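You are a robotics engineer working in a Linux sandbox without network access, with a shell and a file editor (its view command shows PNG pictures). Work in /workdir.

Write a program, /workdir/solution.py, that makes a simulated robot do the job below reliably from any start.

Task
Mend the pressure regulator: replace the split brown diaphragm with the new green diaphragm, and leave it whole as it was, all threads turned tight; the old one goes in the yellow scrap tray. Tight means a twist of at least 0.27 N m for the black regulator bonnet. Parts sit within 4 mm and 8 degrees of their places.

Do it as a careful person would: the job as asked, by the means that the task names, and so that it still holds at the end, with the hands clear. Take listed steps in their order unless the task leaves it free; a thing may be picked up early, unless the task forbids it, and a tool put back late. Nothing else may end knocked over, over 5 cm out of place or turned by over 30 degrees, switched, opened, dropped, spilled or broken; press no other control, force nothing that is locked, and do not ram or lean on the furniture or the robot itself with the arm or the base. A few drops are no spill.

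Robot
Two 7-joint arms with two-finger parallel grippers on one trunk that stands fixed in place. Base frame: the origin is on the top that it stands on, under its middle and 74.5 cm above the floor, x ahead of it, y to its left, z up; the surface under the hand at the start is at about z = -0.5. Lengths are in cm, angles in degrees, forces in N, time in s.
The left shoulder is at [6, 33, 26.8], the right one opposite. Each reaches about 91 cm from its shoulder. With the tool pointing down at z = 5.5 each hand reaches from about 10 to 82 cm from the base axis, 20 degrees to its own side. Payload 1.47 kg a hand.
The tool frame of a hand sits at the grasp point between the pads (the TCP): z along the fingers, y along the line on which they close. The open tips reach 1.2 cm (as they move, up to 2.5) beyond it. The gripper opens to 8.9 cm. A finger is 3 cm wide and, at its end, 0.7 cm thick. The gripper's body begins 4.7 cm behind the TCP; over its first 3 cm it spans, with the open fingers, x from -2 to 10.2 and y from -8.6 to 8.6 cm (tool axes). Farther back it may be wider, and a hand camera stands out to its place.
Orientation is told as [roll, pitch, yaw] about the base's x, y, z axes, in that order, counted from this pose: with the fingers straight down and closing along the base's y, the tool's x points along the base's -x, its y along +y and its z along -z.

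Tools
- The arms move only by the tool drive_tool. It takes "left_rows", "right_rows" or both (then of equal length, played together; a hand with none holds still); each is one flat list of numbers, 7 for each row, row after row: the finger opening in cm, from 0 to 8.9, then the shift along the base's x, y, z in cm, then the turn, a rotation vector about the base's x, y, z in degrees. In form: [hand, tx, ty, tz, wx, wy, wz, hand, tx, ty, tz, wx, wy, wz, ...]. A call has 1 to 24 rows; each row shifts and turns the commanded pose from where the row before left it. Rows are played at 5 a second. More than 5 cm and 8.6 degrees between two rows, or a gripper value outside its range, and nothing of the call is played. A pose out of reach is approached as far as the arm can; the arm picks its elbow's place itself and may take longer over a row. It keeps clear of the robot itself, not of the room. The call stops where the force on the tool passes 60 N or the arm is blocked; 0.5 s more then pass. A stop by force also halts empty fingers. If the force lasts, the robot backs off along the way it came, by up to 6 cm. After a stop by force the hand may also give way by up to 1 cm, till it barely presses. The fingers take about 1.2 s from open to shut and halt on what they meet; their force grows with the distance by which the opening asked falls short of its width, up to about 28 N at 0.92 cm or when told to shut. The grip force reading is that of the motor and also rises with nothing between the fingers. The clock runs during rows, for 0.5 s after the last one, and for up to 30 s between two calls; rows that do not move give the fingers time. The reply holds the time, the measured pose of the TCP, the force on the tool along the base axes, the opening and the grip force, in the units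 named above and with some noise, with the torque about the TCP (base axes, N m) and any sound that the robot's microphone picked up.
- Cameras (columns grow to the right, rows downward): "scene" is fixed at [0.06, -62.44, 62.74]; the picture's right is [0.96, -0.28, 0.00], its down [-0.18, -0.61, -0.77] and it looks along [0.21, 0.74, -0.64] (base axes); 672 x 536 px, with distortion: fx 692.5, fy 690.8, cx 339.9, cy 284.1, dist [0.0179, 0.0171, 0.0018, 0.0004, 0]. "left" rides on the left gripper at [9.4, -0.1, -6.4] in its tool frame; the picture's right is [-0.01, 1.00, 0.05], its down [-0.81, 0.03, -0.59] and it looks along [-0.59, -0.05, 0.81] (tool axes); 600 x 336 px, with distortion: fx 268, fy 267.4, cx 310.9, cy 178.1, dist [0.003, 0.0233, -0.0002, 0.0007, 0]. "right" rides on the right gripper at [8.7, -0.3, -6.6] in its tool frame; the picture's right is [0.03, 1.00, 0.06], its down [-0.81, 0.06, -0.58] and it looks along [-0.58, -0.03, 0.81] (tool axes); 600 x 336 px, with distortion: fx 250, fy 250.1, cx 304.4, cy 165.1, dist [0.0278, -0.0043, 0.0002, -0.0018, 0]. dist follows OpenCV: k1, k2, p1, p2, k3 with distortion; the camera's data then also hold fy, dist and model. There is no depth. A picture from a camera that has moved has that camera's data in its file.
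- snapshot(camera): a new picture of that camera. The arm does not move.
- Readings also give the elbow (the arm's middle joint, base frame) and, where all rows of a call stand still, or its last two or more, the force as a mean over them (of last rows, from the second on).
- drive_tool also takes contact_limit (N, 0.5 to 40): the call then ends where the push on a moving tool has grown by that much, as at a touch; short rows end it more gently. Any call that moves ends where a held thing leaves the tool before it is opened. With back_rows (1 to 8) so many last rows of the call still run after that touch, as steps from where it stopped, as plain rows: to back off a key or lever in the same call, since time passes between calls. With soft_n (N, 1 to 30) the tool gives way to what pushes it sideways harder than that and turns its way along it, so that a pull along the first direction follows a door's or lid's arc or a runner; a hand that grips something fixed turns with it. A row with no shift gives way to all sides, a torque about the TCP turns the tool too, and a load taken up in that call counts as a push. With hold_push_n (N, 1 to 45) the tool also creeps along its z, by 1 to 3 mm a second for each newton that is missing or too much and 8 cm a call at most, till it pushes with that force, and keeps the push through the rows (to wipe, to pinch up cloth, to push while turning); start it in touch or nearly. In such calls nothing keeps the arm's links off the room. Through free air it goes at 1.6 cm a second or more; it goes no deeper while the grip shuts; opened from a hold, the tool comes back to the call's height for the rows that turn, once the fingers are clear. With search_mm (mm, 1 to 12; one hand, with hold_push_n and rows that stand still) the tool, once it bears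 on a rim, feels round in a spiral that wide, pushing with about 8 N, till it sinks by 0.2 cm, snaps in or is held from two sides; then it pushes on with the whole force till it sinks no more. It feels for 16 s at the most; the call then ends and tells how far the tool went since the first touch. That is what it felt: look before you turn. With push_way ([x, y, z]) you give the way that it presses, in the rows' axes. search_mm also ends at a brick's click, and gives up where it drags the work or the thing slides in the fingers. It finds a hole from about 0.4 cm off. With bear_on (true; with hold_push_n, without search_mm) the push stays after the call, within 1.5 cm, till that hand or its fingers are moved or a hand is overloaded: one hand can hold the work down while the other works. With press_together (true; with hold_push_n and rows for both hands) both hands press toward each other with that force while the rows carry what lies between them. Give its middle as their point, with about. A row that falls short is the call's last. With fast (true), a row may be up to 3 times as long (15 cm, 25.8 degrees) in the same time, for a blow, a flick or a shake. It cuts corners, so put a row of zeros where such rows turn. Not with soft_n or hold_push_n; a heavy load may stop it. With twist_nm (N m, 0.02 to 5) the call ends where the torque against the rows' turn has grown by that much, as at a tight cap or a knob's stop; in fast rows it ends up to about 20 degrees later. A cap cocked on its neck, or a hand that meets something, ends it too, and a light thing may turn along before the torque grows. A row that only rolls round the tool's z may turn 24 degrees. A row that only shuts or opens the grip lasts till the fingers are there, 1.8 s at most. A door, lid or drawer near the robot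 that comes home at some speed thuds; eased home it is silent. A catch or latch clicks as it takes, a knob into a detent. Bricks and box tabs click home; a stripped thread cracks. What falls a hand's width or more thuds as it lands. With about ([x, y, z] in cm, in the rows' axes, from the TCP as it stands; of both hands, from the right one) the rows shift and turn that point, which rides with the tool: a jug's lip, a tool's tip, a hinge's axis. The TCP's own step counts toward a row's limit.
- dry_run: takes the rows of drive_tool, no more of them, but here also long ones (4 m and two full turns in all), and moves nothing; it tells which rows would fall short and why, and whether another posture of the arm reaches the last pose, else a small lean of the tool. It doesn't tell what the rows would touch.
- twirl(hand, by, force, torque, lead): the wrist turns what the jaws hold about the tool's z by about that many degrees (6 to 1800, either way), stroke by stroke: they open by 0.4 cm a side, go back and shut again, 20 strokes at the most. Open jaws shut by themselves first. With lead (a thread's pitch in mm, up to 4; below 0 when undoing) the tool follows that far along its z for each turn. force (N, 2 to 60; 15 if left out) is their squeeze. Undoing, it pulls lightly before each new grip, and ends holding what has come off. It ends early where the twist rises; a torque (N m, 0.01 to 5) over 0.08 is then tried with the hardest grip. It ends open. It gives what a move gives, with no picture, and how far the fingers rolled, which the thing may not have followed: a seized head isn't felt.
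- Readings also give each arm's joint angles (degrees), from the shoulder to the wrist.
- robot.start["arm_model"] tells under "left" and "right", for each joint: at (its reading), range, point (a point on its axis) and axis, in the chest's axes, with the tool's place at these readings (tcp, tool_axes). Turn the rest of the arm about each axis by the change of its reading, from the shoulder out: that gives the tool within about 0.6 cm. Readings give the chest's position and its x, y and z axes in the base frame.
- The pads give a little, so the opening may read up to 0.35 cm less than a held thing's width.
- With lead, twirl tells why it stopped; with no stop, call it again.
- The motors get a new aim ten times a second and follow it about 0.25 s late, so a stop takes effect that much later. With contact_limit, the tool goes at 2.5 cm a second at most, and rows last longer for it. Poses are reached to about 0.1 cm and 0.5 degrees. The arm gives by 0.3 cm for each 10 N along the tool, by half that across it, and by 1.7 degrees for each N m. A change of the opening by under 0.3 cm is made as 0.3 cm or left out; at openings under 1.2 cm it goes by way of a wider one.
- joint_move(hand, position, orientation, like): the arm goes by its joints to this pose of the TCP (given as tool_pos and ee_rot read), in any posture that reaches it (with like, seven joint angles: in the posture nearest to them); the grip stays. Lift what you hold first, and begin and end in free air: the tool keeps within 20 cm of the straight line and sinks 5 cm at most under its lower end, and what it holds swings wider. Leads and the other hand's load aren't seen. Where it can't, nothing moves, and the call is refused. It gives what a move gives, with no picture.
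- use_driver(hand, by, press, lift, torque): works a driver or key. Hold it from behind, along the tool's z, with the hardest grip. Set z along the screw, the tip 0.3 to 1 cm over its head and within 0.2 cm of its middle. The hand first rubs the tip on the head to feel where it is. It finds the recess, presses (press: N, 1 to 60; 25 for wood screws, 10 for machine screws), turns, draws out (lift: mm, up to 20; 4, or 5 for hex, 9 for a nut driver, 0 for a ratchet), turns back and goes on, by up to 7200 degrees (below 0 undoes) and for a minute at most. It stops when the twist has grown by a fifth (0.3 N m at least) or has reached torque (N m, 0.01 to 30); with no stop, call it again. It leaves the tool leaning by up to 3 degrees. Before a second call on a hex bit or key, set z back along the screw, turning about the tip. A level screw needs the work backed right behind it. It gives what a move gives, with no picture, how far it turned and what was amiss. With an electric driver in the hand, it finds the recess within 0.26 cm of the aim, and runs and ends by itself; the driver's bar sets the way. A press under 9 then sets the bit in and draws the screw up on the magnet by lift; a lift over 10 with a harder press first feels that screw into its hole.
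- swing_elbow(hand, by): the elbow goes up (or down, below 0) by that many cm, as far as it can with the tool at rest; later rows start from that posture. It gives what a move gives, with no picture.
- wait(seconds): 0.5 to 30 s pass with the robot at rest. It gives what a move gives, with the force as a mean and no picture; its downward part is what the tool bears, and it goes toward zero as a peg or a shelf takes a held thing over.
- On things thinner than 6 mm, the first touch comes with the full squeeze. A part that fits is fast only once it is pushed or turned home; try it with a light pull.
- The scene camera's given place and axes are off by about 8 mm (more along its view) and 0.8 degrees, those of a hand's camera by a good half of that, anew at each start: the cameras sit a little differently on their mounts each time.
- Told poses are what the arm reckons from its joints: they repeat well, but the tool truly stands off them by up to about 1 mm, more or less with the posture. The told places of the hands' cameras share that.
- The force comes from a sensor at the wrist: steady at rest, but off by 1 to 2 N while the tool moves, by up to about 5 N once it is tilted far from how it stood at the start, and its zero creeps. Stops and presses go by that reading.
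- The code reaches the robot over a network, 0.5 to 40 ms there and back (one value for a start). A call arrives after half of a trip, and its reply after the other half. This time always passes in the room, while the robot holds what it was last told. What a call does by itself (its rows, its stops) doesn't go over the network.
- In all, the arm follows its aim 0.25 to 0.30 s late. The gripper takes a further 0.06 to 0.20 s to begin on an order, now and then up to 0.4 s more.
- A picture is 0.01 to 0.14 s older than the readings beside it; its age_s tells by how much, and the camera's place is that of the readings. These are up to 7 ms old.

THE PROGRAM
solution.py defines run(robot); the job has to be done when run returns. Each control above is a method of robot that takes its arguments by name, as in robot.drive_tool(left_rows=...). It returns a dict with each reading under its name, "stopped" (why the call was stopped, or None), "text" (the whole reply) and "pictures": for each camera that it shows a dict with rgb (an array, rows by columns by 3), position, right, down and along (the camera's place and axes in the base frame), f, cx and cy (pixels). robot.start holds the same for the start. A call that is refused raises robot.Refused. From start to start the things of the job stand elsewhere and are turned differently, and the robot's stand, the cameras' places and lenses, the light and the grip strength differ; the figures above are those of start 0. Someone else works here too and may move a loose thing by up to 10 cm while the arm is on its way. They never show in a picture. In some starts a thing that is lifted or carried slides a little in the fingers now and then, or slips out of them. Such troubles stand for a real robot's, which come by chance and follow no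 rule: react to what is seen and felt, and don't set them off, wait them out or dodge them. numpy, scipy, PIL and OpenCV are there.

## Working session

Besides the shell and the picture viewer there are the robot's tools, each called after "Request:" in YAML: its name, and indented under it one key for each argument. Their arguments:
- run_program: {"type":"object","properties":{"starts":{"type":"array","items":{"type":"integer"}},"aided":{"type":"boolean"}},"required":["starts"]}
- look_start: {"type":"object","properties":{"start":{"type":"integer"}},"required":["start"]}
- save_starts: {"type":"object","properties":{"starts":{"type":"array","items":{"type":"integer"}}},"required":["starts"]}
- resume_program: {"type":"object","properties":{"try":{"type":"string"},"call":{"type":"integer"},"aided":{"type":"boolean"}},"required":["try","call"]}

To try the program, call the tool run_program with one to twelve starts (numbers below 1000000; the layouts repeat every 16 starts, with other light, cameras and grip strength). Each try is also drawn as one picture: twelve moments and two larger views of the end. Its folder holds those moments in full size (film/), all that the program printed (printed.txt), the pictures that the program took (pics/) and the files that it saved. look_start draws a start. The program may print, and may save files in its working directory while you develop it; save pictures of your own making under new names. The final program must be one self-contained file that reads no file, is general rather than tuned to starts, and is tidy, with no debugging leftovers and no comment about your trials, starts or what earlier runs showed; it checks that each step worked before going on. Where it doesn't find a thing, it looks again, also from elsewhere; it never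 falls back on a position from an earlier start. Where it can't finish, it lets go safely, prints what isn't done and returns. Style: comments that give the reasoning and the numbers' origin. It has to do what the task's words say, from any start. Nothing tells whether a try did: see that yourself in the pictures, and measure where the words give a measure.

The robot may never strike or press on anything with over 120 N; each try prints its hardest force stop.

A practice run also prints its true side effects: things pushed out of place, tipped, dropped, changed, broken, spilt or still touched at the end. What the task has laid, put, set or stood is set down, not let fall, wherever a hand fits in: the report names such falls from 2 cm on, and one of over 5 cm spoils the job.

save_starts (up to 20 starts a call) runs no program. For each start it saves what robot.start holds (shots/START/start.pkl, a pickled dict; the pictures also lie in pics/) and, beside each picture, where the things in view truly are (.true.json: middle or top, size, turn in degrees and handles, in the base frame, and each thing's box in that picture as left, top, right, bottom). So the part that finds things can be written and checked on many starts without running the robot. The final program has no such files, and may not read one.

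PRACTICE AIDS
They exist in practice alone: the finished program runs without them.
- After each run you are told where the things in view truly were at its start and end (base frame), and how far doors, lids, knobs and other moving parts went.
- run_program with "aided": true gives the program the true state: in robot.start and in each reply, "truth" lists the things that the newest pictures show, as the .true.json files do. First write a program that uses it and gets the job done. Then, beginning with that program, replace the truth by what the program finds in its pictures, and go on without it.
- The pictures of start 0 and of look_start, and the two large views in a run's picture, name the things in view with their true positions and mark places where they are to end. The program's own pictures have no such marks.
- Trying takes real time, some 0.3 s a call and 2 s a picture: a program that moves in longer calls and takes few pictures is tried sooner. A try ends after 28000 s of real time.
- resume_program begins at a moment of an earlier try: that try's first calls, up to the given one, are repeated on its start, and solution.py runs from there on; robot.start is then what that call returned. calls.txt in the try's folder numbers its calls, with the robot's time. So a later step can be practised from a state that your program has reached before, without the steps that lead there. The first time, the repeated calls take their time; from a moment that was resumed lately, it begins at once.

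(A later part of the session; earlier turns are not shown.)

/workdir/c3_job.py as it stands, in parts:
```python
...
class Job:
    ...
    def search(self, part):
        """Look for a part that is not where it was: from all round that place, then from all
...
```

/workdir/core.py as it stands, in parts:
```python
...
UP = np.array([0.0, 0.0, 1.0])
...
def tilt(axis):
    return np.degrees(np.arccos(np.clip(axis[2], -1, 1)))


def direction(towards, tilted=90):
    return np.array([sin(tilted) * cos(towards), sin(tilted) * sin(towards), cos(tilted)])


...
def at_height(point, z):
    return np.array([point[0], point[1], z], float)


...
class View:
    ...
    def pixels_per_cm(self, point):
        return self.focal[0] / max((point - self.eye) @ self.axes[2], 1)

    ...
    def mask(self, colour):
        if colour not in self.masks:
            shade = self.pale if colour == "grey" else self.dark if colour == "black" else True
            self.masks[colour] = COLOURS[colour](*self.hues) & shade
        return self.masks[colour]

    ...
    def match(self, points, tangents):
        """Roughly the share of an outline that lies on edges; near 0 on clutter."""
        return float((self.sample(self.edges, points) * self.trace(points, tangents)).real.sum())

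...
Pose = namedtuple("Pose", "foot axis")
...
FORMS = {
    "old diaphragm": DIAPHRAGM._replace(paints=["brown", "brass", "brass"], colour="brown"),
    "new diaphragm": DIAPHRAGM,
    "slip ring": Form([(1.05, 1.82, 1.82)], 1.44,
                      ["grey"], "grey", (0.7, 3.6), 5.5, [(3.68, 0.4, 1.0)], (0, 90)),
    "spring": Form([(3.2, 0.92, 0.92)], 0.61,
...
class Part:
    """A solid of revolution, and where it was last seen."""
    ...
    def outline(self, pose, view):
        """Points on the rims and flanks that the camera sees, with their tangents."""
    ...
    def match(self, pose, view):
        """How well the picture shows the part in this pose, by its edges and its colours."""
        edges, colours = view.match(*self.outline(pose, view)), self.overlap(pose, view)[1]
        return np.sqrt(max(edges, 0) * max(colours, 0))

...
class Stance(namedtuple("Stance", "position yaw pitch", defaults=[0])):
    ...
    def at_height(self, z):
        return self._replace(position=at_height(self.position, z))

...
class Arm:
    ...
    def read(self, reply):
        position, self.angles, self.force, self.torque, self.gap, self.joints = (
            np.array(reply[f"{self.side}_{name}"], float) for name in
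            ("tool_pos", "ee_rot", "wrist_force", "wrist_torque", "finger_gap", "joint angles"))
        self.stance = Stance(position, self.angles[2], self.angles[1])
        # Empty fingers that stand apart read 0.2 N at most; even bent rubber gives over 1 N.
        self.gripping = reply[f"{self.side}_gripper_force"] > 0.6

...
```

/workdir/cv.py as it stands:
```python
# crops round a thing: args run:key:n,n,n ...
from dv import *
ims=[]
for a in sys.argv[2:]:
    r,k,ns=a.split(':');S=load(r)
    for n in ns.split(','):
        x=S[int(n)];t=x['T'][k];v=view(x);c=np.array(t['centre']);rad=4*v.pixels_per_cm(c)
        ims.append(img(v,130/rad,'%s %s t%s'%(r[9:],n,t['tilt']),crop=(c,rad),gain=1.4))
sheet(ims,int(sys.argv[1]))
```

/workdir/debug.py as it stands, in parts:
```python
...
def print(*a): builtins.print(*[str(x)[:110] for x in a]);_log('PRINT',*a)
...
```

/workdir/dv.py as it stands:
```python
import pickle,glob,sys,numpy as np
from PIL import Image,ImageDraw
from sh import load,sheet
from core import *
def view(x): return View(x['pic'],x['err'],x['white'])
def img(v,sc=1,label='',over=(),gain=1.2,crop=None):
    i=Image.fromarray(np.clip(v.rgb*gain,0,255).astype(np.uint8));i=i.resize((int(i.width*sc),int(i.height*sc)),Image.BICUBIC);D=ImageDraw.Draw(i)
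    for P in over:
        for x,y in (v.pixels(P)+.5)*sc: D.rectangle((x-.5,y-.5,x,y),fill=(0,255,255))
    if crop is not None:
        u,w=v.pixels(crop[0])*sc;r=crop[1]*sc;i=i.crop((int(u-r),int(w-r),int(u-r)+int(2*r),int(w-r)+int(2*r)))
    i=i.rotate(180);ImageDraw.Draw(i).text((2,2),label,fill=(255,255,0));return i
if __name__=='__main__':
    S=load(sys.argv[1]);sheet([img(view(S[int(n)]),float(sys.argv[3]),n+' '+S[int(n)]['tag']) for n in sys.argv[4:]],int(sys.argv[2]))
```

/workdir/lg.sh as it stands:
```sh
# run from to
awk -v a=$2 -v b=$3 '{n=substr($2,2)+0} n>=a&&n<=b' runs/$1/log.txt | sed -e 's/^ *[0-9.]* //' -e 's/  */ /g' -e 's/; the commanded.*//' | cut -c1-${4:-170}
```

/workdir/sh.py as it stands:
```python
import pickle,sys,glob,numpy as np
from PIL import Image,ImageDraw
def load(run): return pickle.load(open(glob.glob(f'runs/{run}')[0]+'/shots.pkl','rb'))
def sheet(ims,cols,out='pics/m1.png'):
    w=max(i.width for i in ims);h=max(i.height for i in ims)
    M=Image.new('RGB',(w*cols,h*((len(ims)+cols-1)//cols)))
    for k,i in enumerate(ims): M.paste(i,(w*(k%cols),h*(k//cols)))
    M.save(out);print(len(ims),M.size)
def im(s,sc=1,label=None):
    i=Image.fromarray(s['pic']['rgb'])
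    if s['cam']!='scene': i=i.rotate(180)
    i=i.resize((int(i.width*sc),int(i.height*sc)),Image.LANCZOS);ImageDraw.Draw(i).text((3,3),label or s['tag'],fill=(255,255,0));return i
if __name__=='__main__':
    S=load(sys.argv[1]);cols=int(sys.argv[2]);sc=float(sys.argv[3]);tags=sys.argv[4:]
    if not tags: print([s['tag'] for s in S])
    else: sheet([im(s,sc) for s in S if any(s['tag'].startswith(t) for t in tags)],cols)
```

View /workdir/pics/m1.png

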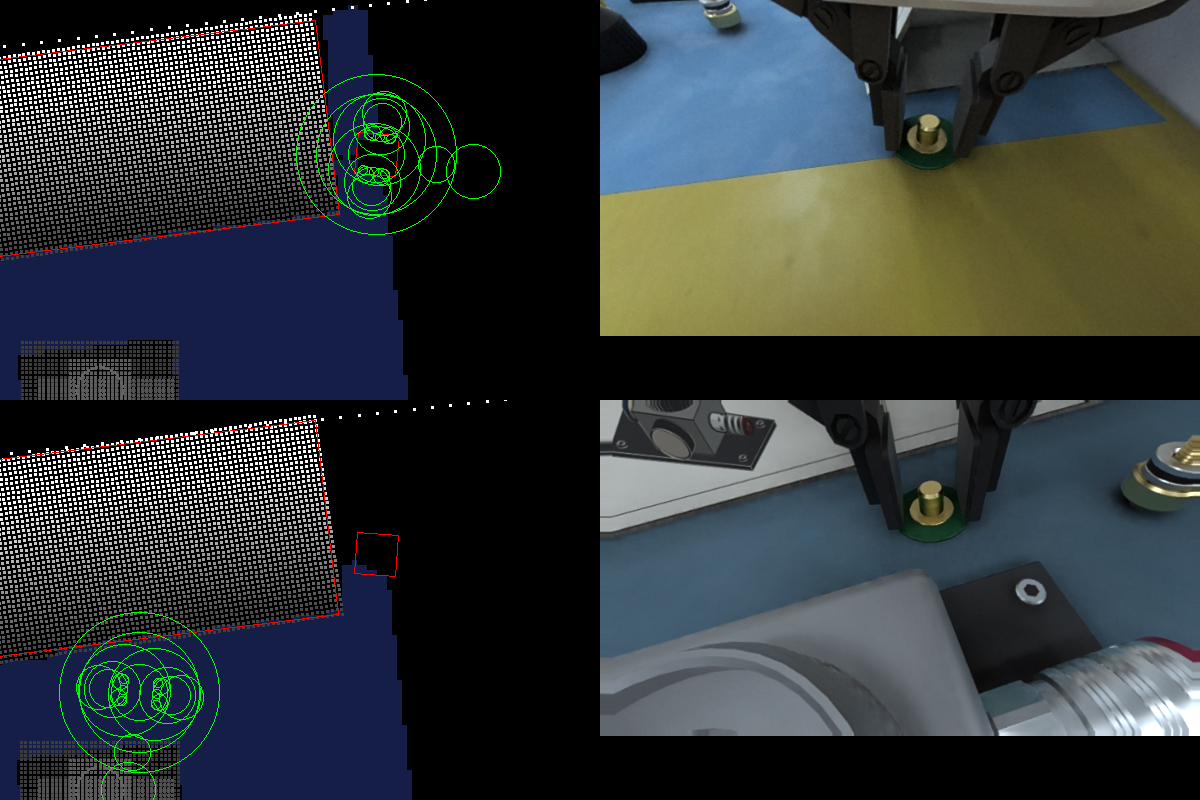

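```bash
cd /workdir && sh lg.sh 022_start30 124 146 170 | grep -v "refine.*t[1-9]"; sh lg.sh 022_start30 300 345 170| grep -v "refine.*t[1-9]"; grep -B2 -A2 "left the" runs/022_start30/log.txt | tail -6 | cut -c1-170; echo; sh lg.sh 022_start24 124 190 170 | grep -v fit_any;  sh lg.sh 022_start24 370 460 170 | grep -v fit_any; sh lg.sh 022_start24 660 770 150 | grep -v "fit_any"
```

```text
#124 nudge => St([22.23 9.98 12. ] y9 p0) [-0.1 0.1 -0.1] 0.00
#125 park
#131 check_hold => <bonnet> N 17.00 Pose([ 0. 0. -6.46] t0 h0) Pose([32.06 11.01 13.92] t0 h0) true [32.1 11. 17.7] 13.90 0
#132 > heard: thud
#132 > stopped in row 9 (right hand): the held thing left the tool
#132 PRINT Trying again: stopped in row 9 (right hand): the held thing left the tool
#142 refine => <bonnet> (0.70 Pose([31.87 10.68 -0.12] t0 h-13)) (V21 V22) true [31.9 10.6 3.7] -0.20 0
#142 refine => <bonnet> (0.70 Pose([31.88 10.68 -0.12] t0 h0)) (V21 V22) true [31.9 10.6 3.7] -0.20 0
#142 inspect => <bonnet> True Pose([31.88 10.68 -0.12] t0 h0) moved [-0.08 -0.31 0.03] off 0.03
#309 refine => <new diaphragm> (0.79 Pose([ 43.27 -12.29 -0.37] t0 h0)) (V47 V48) true [ 43.2 -12.3 0.6] -0.20 0
#309 inspect => <new diaphragm> True Pose([ 43.27 -12.29 -0.37] t0 h0) moved [-0.6 -0.57 -0.21] off -0.21
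#310 put_on <new diaphragm>
#311 best_grasp => (St([ 43.27 -12.29 2.74] y-271 p0) 1.14 2.74 Pose([ 0. 0. -3.11] t0 h0))
#318 PRINT Trying again: stopped in row 16 (right hand): the force on the tool changed by as much as was asked
#328 refine => <new diaphragm> (0.80 Pose([ 43.26 -12.23 -0.24] t0 h0)) (V49 V50) true [ 43.2 -12.3 0.6] -0.20 0
#328 inspect => <new diaphragm> True Pose([ 43.26 -12.23 -0.24] t0 h0) moved [-0.02 0.06 0.13] off -0.08
#329 put_on <new diaphragm>
#330 best_grasp => (St([ 43.26 -12.23 2.87] y-61 p0) 1.14 2.74 Pose([ 0. 0. -3.11] t0 h0))
#339 refine => <new diaphragm> (0.76 Pose([ 43.27 -12.23 -0.24] t0 h0)) (V51) true [ 43.2 -12.3 0.6] -0.20 0
#341 refine => <new diaphragm> (0.50 Pose([ 43.29 -12.31 -0.24] t0 h0)) (V52) true [ 43.2 -12.3 0.6] -0.20 0
 593.6 #519  take => <bonnet> gap 3.53 N 16.40 w 3.62 F [ 0.   0.3 -0.3] [  47.   21.   13.  119.   -8.   40. -144.]
 597.4 #522   > heard: thud
 597.4 #522   > stopped in row 4 (right hand): the held thing left the tool; the commanded pose is now the measured one
 597.4 #522 PRINT Trying again: stopped in row 4 (right hand): the held thing left the tool; the commanded pose is now the measured one
 607.7 #533  refine => <bonnet> (0.70 Pose([32.15  9.7  -0.13] t0 h-96)) (V81 V82) true [32.2  9.7  3.7] -0.20 0
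 607.7 #533  refine => <bonnet> (0.70 Pose([32.15  9.7  -0.12] t0 h0)) (V81 V82) true [32.2  9.7  3.7] -0.20 0

#130 > heard: thud
#130 > stopped in row 13 (left hand): the held thing left the tool
#130 PRINT Trying again: stopped in row 13 (left hand): the held thing left the tool
#141 refine => <bonnet> (0.03 Pose([35.9 22.17 -0.41] t3 h20)) (V20 V21) true [39.6 16.2 2.3] -2.20 100
#141 inspect => <bonnet> False Pose([34.1 22.98 -0.11] t0 h0) moved [0. 0. 0.] off 0.00
#141 search <bonnet>
#177 refine => <bonnet> (0.71 Pose([37.76 19.68 3. ] t100 h-61)) (V26 V27) true [39.6 16.2 2.3] -2.20 100
#177 refine => <bonnet> (0.70 Pose([37.77 19.67 2.92] t99 h-61)) (V26 V27) true [39.6 16.2 2.3] -2.20 100
#177 inspect => <bonnet> True Pose([37.77 19.67 2.92] t99 h-61) moved [ 0.08 -0.07 -0.02] off 3.03
#188 refine => <spring seat> (0.49 Pose([26.48 6.54 8.91] t1 h-124)) (V28 V29) true [26.5 6.5 10.9] 9.00 0
#188 refine => <spring seat> (0.49 Pose([26.46 6.51 8.91] t0 h0)) (V28 V29) true [26.5 6.5 10.9] 9.00 0
#188 inspect => <spring seat> True Pose([26.46 6.51 8.91] t0 h0) moved [-0.03 0. -0.07] HOME [-0.03 0. -0.07]
#189 take_off <spring seat>
#190 best_grasp => (St([26.46 6.51 12.16] y8 p0) 2.42 4.02 Pose([ 0. 0. -3.25] t0 h0))
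#372 refine => <new diaphragm> (0.73 Pose([26.49 6.5 5.69] t5 h-130)) (V57 V58) true [26.5 6.5 6.5] 5.60 0
#372 refine => <new diaphragm> (0.70 Pose([26.46 6.46 5.66] t0 h0)) (V57 V58) true [26.5 6.5 6.5] 5.60 0
#372 inspect => <new diaphragm> True Pose([26.46 6.46 5.66] t0 h0) moved [-0.08 -0.02 0.05] HOME [-0.03 -0.04 0.04]
#383 refine => <slip ring> (0.47 Pose([36.53 5.1 -0.25] t19 h-164)) (V59 V60) true [36. 4.9 0.4] -0.10 0
#383 inspect => <slip ring> False Pose([36.04 4.94 -1.22] t0 h17) moved [0. 0. 0.] off -1.12
#383 search <slip ring>
#417 refine => <slip ring> (0.69 Pose([36.07 4.98 -0.08] t1 h-121)) (V65 V66) true [36. 4.9 0.4] -0.10 0
#417 refine => <slip ring> (0.69 Pose([36.06 4.97 -0.07] t0 h0)) (V65 V66) true [36. 4.9 0.4] -0.10 0
#417 inspect => <slip ring> True Pose([36.06 4.97 -0.07] t0 h0) moved [-0. -0.03 -0.19] off 0.04
#418 put_on <slip ring>
#419 best_grasp => (St([36.06 4.97 2.75] y17 p0) 3.98 5.58 Pose([ 0. 0. -2.82] t0 h0))
#422 refine => <slip ring> (0.00 Pose([36.46 4.86 -0.07] t0 h0)) (V67) true [34.3 -1. 0.4] -0.10 0
#422 PRINT Trying again: the slip ring has moved
#431 refine => <slip ring> (0.00 Pose([36.51 3.13 -0.34] t25 h-45)) (V68 V69) true [34.3 -1. 0.4] -0.10 0
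#431 inspect => <slip ring> False Pose([36.06 4.97 -0.07] t0 h0) moved [0. 0. 0.] off 0.04
#431 search <slip ring>
#662 refine => <spring seat> (0.47 Pose([26.55 6.53 8.94] t2 h-167)) (V106 V107) true [26.5 6.5 10.9] 9.00 0
#662 refine => <spring seat> (0.48 Pose([26.5 6.52 8.92] t0 h0)) (V106 V107) true [26.5 6.5 10.9] 9.00 0
#662 inspect => <spring seat> True Pose([26.5 6.52 8.92] t0 h0) moved [ 0.01 0.01 -0.08] HOME [ 0.01 0.01 -0.06]
#672 refine => <bonnet> (0.70 Pose([37.76 19.67 3.02] t100 h-61)) (V108 V109) true [39.6 16.2 2.3] -2.20 100
#672 refine => <bonnet> (0.69 Pose([37.77 19.65 2.94] t99 h-61)) (V108 V109) true [39.6 16.2 2.3] -2.20 100
#672 inspect => <bonnet> True Pose([37.77 19.65 2.94] t99 h-61) moved [-0. -0.02 0.02] off 3.04
#673 put_on <bonnet>
#674 best_grasp => (St([39.9 15.74 3.07] y119 p45) 3.79 5.39 Pose([ 3.24 -0. 3.05] t144 h-180))
#680 refine => <bonnet> (0.61 Pose([37.75 19.66 2.94] t99 h-61)) (V110) true [39.6 16.2 2.3] -2.20 100
#682 refine => <bonnet> (0.50 Pose([37.75 19.61 2.94] t99 h-61)) (V111) true [39.6 16.2 2.2] -2.30 100
#688 PRINT Trying again: the fingers missed the bonnet
#701 refine => <bonnet> (0.70 Pose([37.88 19.86 3.05] t100 h-65)) (V112 V113) true [39.6 16.3 2.3] -2.20 100
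#701 refine => <bonnet> (0.69 Pose([37.88 19.85 2.94] t99 h-65)) (V112 V113) true [39.6 16.3 2.3] -2.20 100
#701 inspect => <bonnet> True Pose([37.88 19.85 2.94] t99 h-65) moved [0.11 0.2 0. ] off 3.05
#711 refine => <spring seat> (0.48 Pose([26.56 6.53 8.89] t1 h179)) (V114 V115) true [26.5 6.5 10.9] 9.00 0
#711 refine => <spring seat> (0.49 Pose([26.52 6.53 8.9 ] t0 h0)) (V114 V115) true [26.5 6.5 10.9] 9.00 0
#711 inspect => <spring seat> True Pose([26.52 6.53 8.9 ] t0 h0) moved [ 0.02 0.02 -0.03] HOME [ 0.03 0.03 -0.08]
#712 put_on <bonnet>
#713 best_grasp => (St([40.02 15.24 3.44] y115 p15) 3.79 5.39 Pose([ 5.04 -0. 0.83] t114 h-180))
#720 refine => <bonnet> (0.70 Pose([37.91 19.82 2.94] t99 h-65)) (V116) true [39.6 16.3 2.3] -2.20 100
#722 refine => <bonnet> (0.55 Pose([37.93 19.76 2.94] t99 h-65)) (V117) true [39.6 16.3 2.3] -2.20 100
#727 take => <bonnet> gap 3.71 N 16.50 w 3.79 F [0.5 0.2 0.4] [ 24. 4. 5. 154. 41. 13. -75.]
#727 park
#735 check_hold => <bonnet> N 16.40 Pose([ 5.04 -0. 0.83] t114 h-180) Pose([34.12 23. 16.4 ] t48 h-140) true [31.8 21. 18.9] 13.40 49
#738 touch => True St([31.89 21.17 6.32] y41 p66) goal [31.86 21.18 4.63] F [0.4 0.2 0.3] gap 3.71 J [ 18. 29. -22. 127. 40. 93. -171.]
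#752 refine => <spring seat> (0.47 Pose([26.54 6.49 8.96] t2 h165)) (V119 V120) true [26.5 6.5 10.9] 9.00 0
#752 refine => <spring seat> (0.49 Pose([26.48 6.52 8.94] t0 h0)) (V119 V120) true [26.5 6.5 10.9] 9.00 0
#752 inspect => <spring seat> True Pose([26.48 6.52 8.94] t0 h0) moved [-0.05 -0.01 0.04] HOME [-0.01 0.02 -0.04]
#762 refine => <bonnet> (0.23 Pose([32.4 21.61 -0.33] t36 h-118)) (V121 V122) true [29.3 19. 2.2] -2.30 100
#762 refine => <bonnet> (0.27 Pose([28.22 12.1 2.2 ] t99 h87)) (V121 V122) true [29.3 19. 2.2] -2.30 100
#762 inspect => <bonnet> False Pose([34.02 23. 2.06] t48 h-139) moved [0. 0. 0.] off 2.16
#762 search <bonnet>
```

```bash
cd /workdir && cat > t14.py <<'E'
import glob,re,sys,numpy as np
for f in sorted(sum((glob.glob('runs/%s/log.txt'%g) for g in sys.argv[1:]),[])):
    for l in open(f):
        m=re.search(r'best_grasp.*Pose\(\[(.*?)\] t(\d+)',l)
        if m: z0=float(m.group(1).split()[2]);t0=int(m.group(2))
        m=re.search(r'#(\d+) +check_hold => <(.*?)>.*?Pose\(\[(.*?)\].*Pose\(\[(.*?)\].*true \[.*\] (\S+) (\d+)',l)
        if m and t0==0:
            z1=float(m.group(3).split()[2]);z=float(m.group(4).split()[2]);zt=float(m.group(5))
            if abs(z1-z0)>.05 or abs(z-zt)>.2: print(f[5:-8],m.group(1),m.group(2),'est slide %.2f true slide %.2f tilt %s'%(z0-z1,z0-z1+z-zt,m.group(6)))
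E
python t14.py '018*' '019*' '022*'; grep "calibrate\|<cap>" runs/022_start18/log.txt | cut -c1-150
```

```text
018_start15 233 slip ring est slide 0.00 true slide 0.22 tilt 1
018_start15 271 old diaphragm est slide 0.00 true slide 0.21 tilt 0
018_start2 283 old diaphragm est slide 0.00 true slide 0.20 tilt 1
018_start4 222 slip ring est slide 0.38 true slide -0.53 tilt 0
018_start5 226 slip ring est slide 0.00 true slide 0.22 tilt 0
018_start6 243 old diaphragm est slide 0.00 true slide 0.23 tilt 6
018_start6 443 spring est slide 0.18 true slide 0.09 tilt 0
018_start8 217 slip ring est slide 0.54 true slide -0.28 tilt 0
018_start8 541 bonnet est slide 0.00 true slide 0.24 tilt 1
019_start10 418 old diaphragm est slide 0.00 true slide 7.29 tilt 0
019_start11 974 spring seat est slide 0.00 true slide 11.69 tilt 102
019_start13 146 bonnet est slide 0.00 true slide -0.25 tilt 0
019_start4 131 bonnet est slide 0.22 true slide 0.10 tilt 0
019_start4 225 slip ring est slide 0.70 true slide -0.47 tilt 0
019_start6 301 slip ring est slide 0.62 true slide 10.15 tilt 0
019_start9 131 bonnet est slide 0.22 true slide 8.33 tilt 0
019_start9 139 bonnet est slide 0.22 true slide 8.60 tilt 0
022_start16 258 old diaphragm est slide 0.00 true slide 0.24 tilt 5
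022_start19 266 old diaphragm est slide 0.30 true slide 0.57 tilt 6
022_start20 229 slip ring est slide 0.00 true slide 0.24 tilt 2
022_start24 269 slip ring est slide 1.14 true slide 0.02 tilt 0
022_start29 148 bonnet est slide 0.00 true slide -0.21 tilt 1
022_start29 873 bonnet est slide 0.00 true slide -0.33 tilt 1
022_start30 170 spring seat est slide 0.30 true slide 0.13 tilt 0
022_start30 204 spring est slide 0.18 true slide 0.12 tilt 0
022_start34 241 slip ring est slide 0.86 true slide -0.13 tilt 0
022_start34 330 old diaphragm est slide 0.66 true slide 0.57 tilt 0
  36.7 #25   refine => <cap> (0.84 Pose([24.87 10.75 14.07] t0 h0)) (V8) true [26.3 11.  12.8] 11.70 0
  38.0 #27   refine => <cap> (0.86 Pose([24.93 11.06 13.73] t0 h0)) (V9) true [26.3 11.  12.8] 11.70 0
  39.6 #29   refine => <cap> (0.84 Pose([25.82 10.8  14.31] t0 h0)) (V10) true [26.3 11.  12.8] 11.70 0
  41.5 #31   refine => <cap> (0.78 Pose([25.5  10.73 12.23] t0 h0)) (V11) true [26.3 11.  12.8] 11.70 0
  42.8 #33   refine => <cap> (0.56 Pose([26.22 11.04 11.56] t0 h0)) (V12) true [26.3 11.  12.8] 11.70 0
  46.9 #35   refine => <cap> (0.81 Pose([26.15 11.24 12.43] t0 h0)) (V13) true [26.3 11.  12.8] 11.70 0
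  50.8 #37   refine => <cap> (0.80 Pose([26.56 10.67 12.17] t0 h0)) (V14) true [26.3 11.  12.8] 11.70 0
  53.0 #39   refine => <cap> (0.81 Pose([26.61 11.29 12.62] t0 h0)) (V15) true [26.3 11.  12.8] 11.70 0
 116.3 #80   refine => <cap> (0.85 Pose([25.78 10.93 12.79] t0 h0)) (V32) true [26.3 11.  12.8] 11.70 0
 117.6 #82   refine => <cap> (0.85 Pose([24.94 11.   13.68] t0 h0)) (V33) true [26.3 11.  12.8] 11.70 0
 119.1 #84   refine => <cap> (0.84 Pose([25.79 10.77 14.18] t0 h0)) (V34) true [26.3 11.  12.8] 11.70 0
 120.9 #86   refine => <cap> (0.79 Pose([25.47 10.8  12.28] t0 h0)) (V35) true [26.3 11.  12.8] 11.70 0
 122.2 #88   refine => <cap> (0.81 Pose([25.64 10.85 12.4 ] t0 h0)) (V36) true [26.3 11.  12.8] 11.70 0
 126.3 #90   refine => <cap> (0.83 Pose([26.3  11.26 12.58] t0 h0)) (V37) true [26.3 11.  12.8] 11.70 0
 130.2 #92   refine => <cap> (0.59 Pose([26.14 11.1  11.8 ] t0 h0)) (V38) true [26.3 11.  12.8] 11.70 0
 132.6 #94   refine => <cap> (0.80 Pose([26.78 11.34 12.73] t0 h0)) (V39) true [26.3 11.  12.8] 11.70 0
 132.6 #94  calibrate => right 8 [26.24 10.96 13.72] [-0.03 -0.1   1.33  0.85 -0.17  0.06]
```

```bash
cd /workdir && cat > t15.py <<'E'
# collects check_hold pictures
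from dv import *
import re
out=[]
for r in sorted(sum((glob.glob('runs/'+g) for g in sys.argv[1:]),[])):
    L=open(r+'/log.txt').read();H=re.findall(r'check_hold => <(.*?)>.*Pose\(\[(.*?)\] t(\d+) h(-?\d+)\) true',L)
    if not H: continue
    s=float(re.search(r'scale ([\d.]+)',L).group(1));S=[x for x in load(r[5:]) if 'check_hold' in x['tag']]
    assert len(S)==len(H)
    for x,(k,f,t,h) in zip(S,H):
        out.append(dict(r=r[5:],k=k,s=s,foot=np.array(f.split(),float),axis=direction(int(h),int(t)),t=x['T'][k],shot={q:x[q] for q in('pic','err','white','stance','gap')}))
pickle.dump(out,open('held.pkl','wb'));print(len(out))
E
python t15.py '018*' '022*'; cat > t16.py <<'E'
from dv import *
import collections
D=pickle.load(open('held.pkl','rb'));ims=[];R=collections.defaultdict(list)
for i,x in enumerate(D):
    if tilt(x['axis'])>1: continue
    p=Part(x['k'],FORMS[x['k']],x['s']);v=view(x['shot']);f=at_height(x['foot'],x['t']['foot_top_z'][0])
    sl=np.arange(-0.6,2.5,.04);m=[p.match(Pose(f-s*UP,UP),v) for s in sl];k=np.argmax(m-.03*sl)
    R[x['k']].append((sl[k],m[k],max(m[12:19])))
    if abs(sl[k])>.25:
        c=f+.5*UP;rad=3.2*v.pixels_per_cm(c)
        ims.append(img(v,100/rad,'%d %.2f %.2f/%.2f'%(i,sl[k],m[k],max(m[12:19])),over=[p.outline(Pose(f,UP),v)[0]],crop=(c,rad)))
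        v.rgb=v.mask(p.colour)[...,None]*np.ones(3)*200;ims.append(img(v,100/rad,'',crop=(c,rad)))
for k,a in R.items(): a=np.array(a);print(k,len(a),'err',np.percentile(a[:,0],[0,10,50,90,100]).round(2),'match',np.percentile(a[:,2],[0,10,50,100]).round(2))
if ims:sheet(ims[:24],6)
E
python t16.py
```

```text
247
bonnet 47 err [-0.52 -0.24 -0.08  0.04  0.08] match [0.38 0.43 0.5  0.57]
spring seat 47 err [-0.2  -0.1  -0.04  0.08  0.32] match [0.35 0.4  0.44 0.51]
spring 48 err [-0.44 -0.33 -0.04  0.04  0.12] match [0.46 0.49 0.56 0.66]
slip ring 47 err [-0.28 -0.16 -0.04  0.04  1.12] match [0.16 0.36 0.45 0.57]
old diaphragm 27 err [-0.44 -0.2  -0.04  0.06  0.12] match [0.27 0.32 0.37 0.45]
new diaphragm 30 err [-0.36 -0.16 -0.02  0.08  0.16] match [0.33 0.38 0.42 0.5 ]
24 (1200, 800)
```

View /workdir/pics/m1.png

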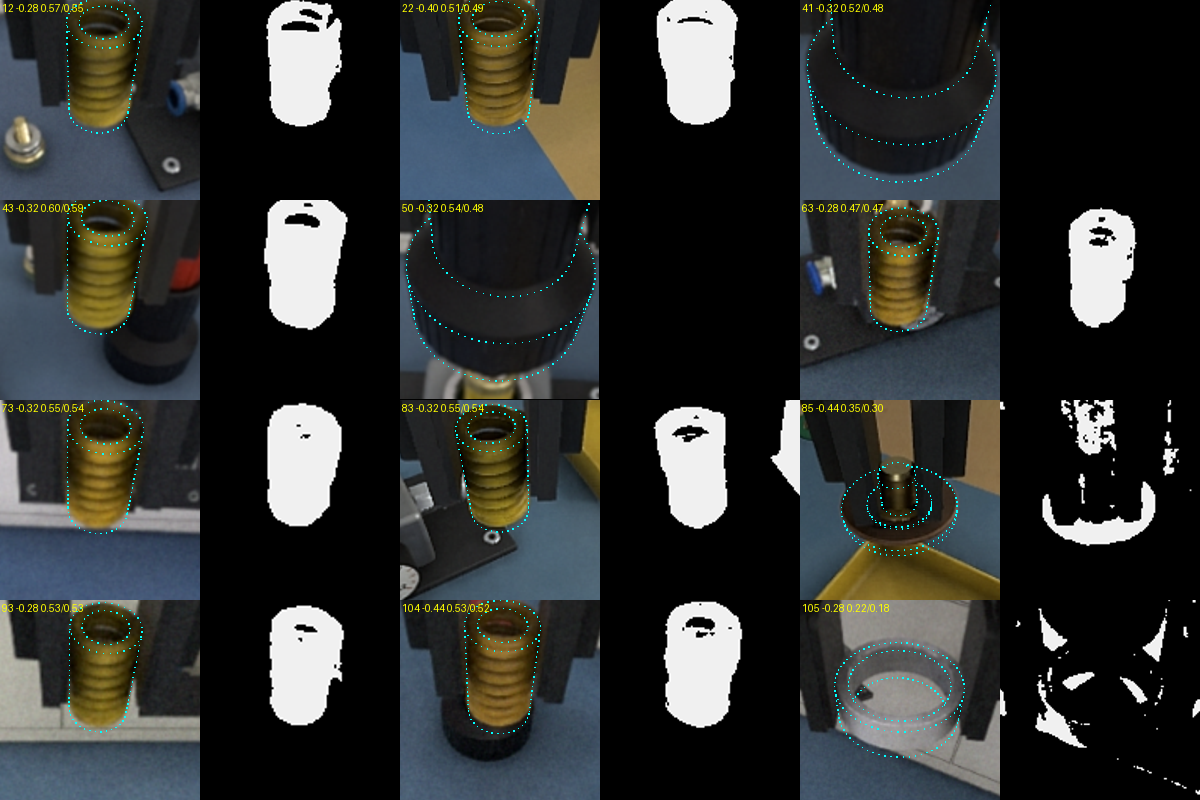

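```bash
cd /workdir && cat > t17.py <<'E'
import glob,re,sys,numpy as np,collections
R=collections.defaultdict(list)
for f in sorted(sum((glob.glob('runs/%s/log.txt'%g) for g in sys.argv[1:]),[])):
    last=None
    for l in open(f):
        m=re.search(r'refine => <(.*?)> \((\S+) Pose\(\[(.*?)\] t(\d+).*true \[(.*)\] (\S+) (\d+)',l)
        if m: last=m
        m=re.search(r'#(\d+) +inspect => <(.*?)> (\w+).*(HOME|off)',l)
        if m and last and int(last.group(7))%180<8:
            p=np.array(last.group(3).split(),float);c=np.array(last.group(5).split(),float)
            e=(float(last.group(2)),np.linalg.norm((p-c)[:2]),p[2]-float(last.group(6)),int(last.group(4)))
            if m.group(3)=='True': R[m.group(2),m.group(4)].append(e)
            if (m.group(3)=='False' and e[1]<1.5) or (m.group(3)=='True' and (e[1]>.3 or abs(e[2])>.3 or e[3])): print(f[5:-8],m.group(1),m.group(2),m.group(3),m.group(4),np.round(e,2),last.group(7))
for k in sorted(R): a=np.array(R[k]);print(k,len(a),'match',np.percentile(a[:,0],[0,50]).round(2),'xy',np.percentile(a[:,1],[50,100]).round(2),'z',np.percentile(a[:,2],[0,50,100]).round(2))
E
python t17.py '022*'
```

```text
022_start16 237 old diaphragm True HOME [ 0.68  0.09 -0.02  5.  ] 0
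022_start16 374 new diaphragm True HOME [0.7  0.1  0.02 5.  ] 0
022_start17 344 new diaphragm True HOME [0.63 0.12 0.04 6.  ] 0
022_start19 243 old diaphragm True HOME [0.65 0.13 0.06 6.  ] 0
022_start24 383 slip ring False off [ 0.47  0.57 -0.15 19.  ] 0
022_start24 466 slip ring False off [ 0.49  0.53 -0.15 18.  ] 0
022_start24 475 slip ring True HOME [ 0.    9.01  1.4  71.  ] 0
022_start25 245 old diaphragm True HOME [ 0.66  0.04 -0.08  5.  ] 0
022_start25 279 old diaphragm True off [ 0.74  0.04 -0.31  0.  ] 0
022_start34 255 old diaphragm True HOME [ 0.66  0.06 -0.14  6.  ] 0
022_start34 403 new diaphragm True HOME [ 0.66  0.06 -0.03  6.  ] 0
('bonnet', 'HOME') 24 match [0.55 0.65] xy [0.07 0.14] z [-0.04  0.06  0.16]
('bonnet', 'off') 14 match [0.58 0.7 ] xy [0.07 0.15] z [-0.04  0.03  0.1 ]
('new diaphragm', 'HOME') 15 match [0.62 0.66] xy [0.06 0.12] z [-0.13  0.01  0.13]
('new diaphragm', 'off') 17 match [0.7  0.78] xy [0.07 0.12] z [-0.17 -0.04  0.02]
('old diaphragm', 'HOME') 12 match [0.59 0.66] xy [0.09 0.13] z [-0.14  0.    0.06]
('old diaphragm', 'off') 35 match [0.56 0.6 ] xy [0.05 0.08] z [-0.31 -0.02  0.07]
('slip ring', 'HOME') 27 match [0.   0.64] xy [0.06 9.01] z [-0.14  0.02  1.4 ]
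('slip ring', 'off') 14 match [0.67 0.7 ] xy [0.07 0.13] z [-0.17  0.03  0.08]
('spring', 'HOME') 25 match [0.56 0.65] xy [0.04 0.13] z [-0.13 -0.02  0.12]
('spring', 'off') 12 match [0.74 0.78] xy [0.07 0.14] z [-0.11  0.02  0.08]
('spring seat', 'HOME') 29 match [0.42 0.49] xy [0.04 0.13] z [-0.17 -0.06  0.09]
('spring seat', 'off') 12 match [0.37 0.48] xy [0.06 0.11] z [-0.17 -0.02  0.07]
```

```bash
cd /workdir && sh lg.sh 022_start24 440 560 165 | cut -c1-165 | head -50; python cv.py 6 "022_start24:slip ring:59,60,74,75" "022_start24:new diaphragm:76,77"
```

```text
#455 fit_any_way_up => <slip ring> [34.26 -1.04 0.39] (0.68 Pose([34.22 -0.94 -0.09] t1 h25)) (V73 V72)
#455 fit_any_way_up => <slip ring> [42.89 9.62 1.39] (0.46 Pose([41.96 9.17 1.85] t75 h-7)) (V73 V70)
#455 fit_any_way_up => <slip ring> [30.11 20.7 2.39] (0.21 Pose([30.54 21.35 1.19] t85 h-159)) (V70 V72)
#455 fit_any_way_up => <slip ring> [27.12 6. 6.39] (0.46 Pose([29.37 5.1 4.27] t74 h173)) (V73 V71)
#455 fit_any_way_up => <slip ring> [44.11 22.68 2.39] (0.29 Pose([46.9 23.96 1.04] t72 h118)) (V71 V70)
#455 fit_any_way_up => <slip ring> [27.18 10.71 3.39] (0.22 Pose([27.49 10.23 2.16] t85 h-172)) (V73 V72)
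#455 fit_any_way_up => <slip ring> [ 9.48 -23.05 0.39] (0.25 Pose([ 7.39 -24.7 -1.38] t34 h-88)) (V72 V73)
#455 fit_any_way_up => <slip ring> [25.09 1.7 0.39] (0.44 Pose([26.23 1.34 1.65] t54 h176)) (V71 V72)
#466 refine => <slip ring> (0.49 Pose([34.82 -0.88 -0.25] t18 h-171)) (V74 V75) true [34.3 -1. 0.4] -0.10 0
#466 inspect => <slip ring> False Pose([36.06 4.97 -0.07] t0 h0) moved [1.84 5.91 0.03] off 0.04
#475 refine => <slip ring> (0.00 Pose([29.86 6.84 1.3 ] t71 h175)) (V76 V77) true [34.3 -1. 0.4] -0.10 0
#475 fit_any_way_up => <slip ring> [28.65 5.18 4.48] (0.44 Pose([27.05 3.37 4.9 ] t79 h83)) (V76 V77)
#475 inspect => <slip ring> True Pose([27.05 3.37 4.9 ] t79 h83) moved [-2.32 -1.73 0.62] HOME [ 0.56 -3.13 -0.95]
#476 take_off <slip ring>
#477 best_grasp => (St([27. 2.95 6.11] y83 p-35) 3.98 5.58 Pose([ 0.69 0. -1.7 ] t66 h-180))
#484 refine => <slip ring> (0.08 Pose([26.56 5.18 4.9 ] t79 h83)) (V78) true [34.3 -1. 0.4] -0.10 0
#484 PRINT Trying again: the slip ring has moved
#496 refine => <slip ring> (0.16 Pose([27.27 3.37 2.16] t79 h48)) (V79 V80) true [34.3 -1. 0.4] -0.10 0
#496 fit_any_way_up => <slip ring> [27.13 4.11 5.04] (0.35 Pose([27.15 1.43 3.82] t82 h176)) (V79 V80)
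#496 refine => <slip ring> (0.33 Pose([27.01 1.41 3.93] t90 h176)) (V79 V80) true [34.3 -1. 0.4] -0.10 0
#496 inspect => <slip ring> False Pose([27.05 3.37 4.9 ] t79 h83) moved [0. 0. 0.] HOME [ 0.56 -3.13 -0.95]
#496 search <slip ring>
#520 fit_any_way_up => <slip ring> [34.38 -1.02 0.39] (0.70 Pose([34.23 -0.89 -0.01] t0 h100)) (V81 V84)
#520 fit_any_way_up => <slip ring> [43.05 10.42 0.39] (0.30 Pose([42.72 9.24 -1.02] t72 h-8)) (V84 V81)
#520 fit_any_way_up => <slip ring> [26.32 6.01 6.39] (0.27 Pose([24.72 5.26 5.75] t75 h179)) (V82 V81)
#520 fit_any_way_up => <slip ring> [45.91 -7.68 1.39] (0.41 Pose([43.32 -6.77 4.4 ] t56 h151)) (V84 V82)
#520 fit_any_way_up => <slip ring> [48.03 12.25 2.39] (0.13 Pose([46.45 11.29 4.52] t83 h96)) (V81 V84)
#520 fit_any_way_up => <slip ring> [30.15 20.77 2.39] (0.28 Pose([29.82 21.2 1.2 ] t89 h-11)) (V83 V81)
#520 fit_any_way_up => <slip ring> [26.84 10.7 2.39] (0.47 Pose([27.22 9.85 -5.92] t77 h176)) (V83 V81)
#520 fit_any_way_up => <slip ring> [26.78 7.7 1.39] (0.31 Pose([27.78 8.2 5.33] t86 h83)) (V84 V83)
#532 refine => <slip ring> (0.69 Pose([34.34 -0.96 -0.06] t1 h-179)) (V85 V86) true [34.3 -1. 0.4] -0.10 0
#532 refine => <slip ring> (0.69 Pose([34.33 -0.96 -0.07] t0 h0)) (V85 V86) true [34.3 -1. 0.4] -0.10 0
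#532 inspect => <slip ring> True Pose([34.33 -0.96 -0.07] t0 h0) moved [ 0.1 -0.07 -0.06] off 0.04
#542 refine => <new diaphragm> (0.72 Pose([26.44 6.49 5.75] t4 h-131)) (V87 V88) true [26.5 6.5 6.5] 5.60 0
#542 refine => <new diaphragm> (0.70 Pose([26.42 6.46 5.73] t0 h0)) (V87 V88) true [26.5 6.5 6.5] 5.60 0
#542 inspect => <new diaphragm> True Pose([26.42 6.46 5.73] t0 h0) moved [-0.04 0. 0.07] HOME [-0.07 -0.04 0.11]
#543 put_on <slip ring>
#544 best_grasp => (St([34.33 -0.96 2.76] y10 p0) 3.98 5.58 Pose([ 0. 0. -2.82] t0 h0))
#548 refine => <slip ring> (0.66 Pose([34.22 -0.96 -0.07] t0 h0)) (V89) true [34.3 -1. 0.4] -0.10 0
#550 refine => <slip ring> (0.64 Pose([34.2 -1. -0.07] t0 h0)) (V90) true [34.3 -1. 0.4] -0.10 0
#555 take => <slip ring> gap 3.95 N 18.40 w 3.98 F [ 0.5 -0.1 0.3] [ 63. 16. -12. 135. 7. 29. -125.]
#559 check_hold => <slip ring> N 18.50 Pose([ 0. 0. -2.82] t0 h0) Pose([26.47 6.52 13.47] t0 h-172) true [26.5 6.5 14. ] 13.40 0
6 (1560, 260)
```

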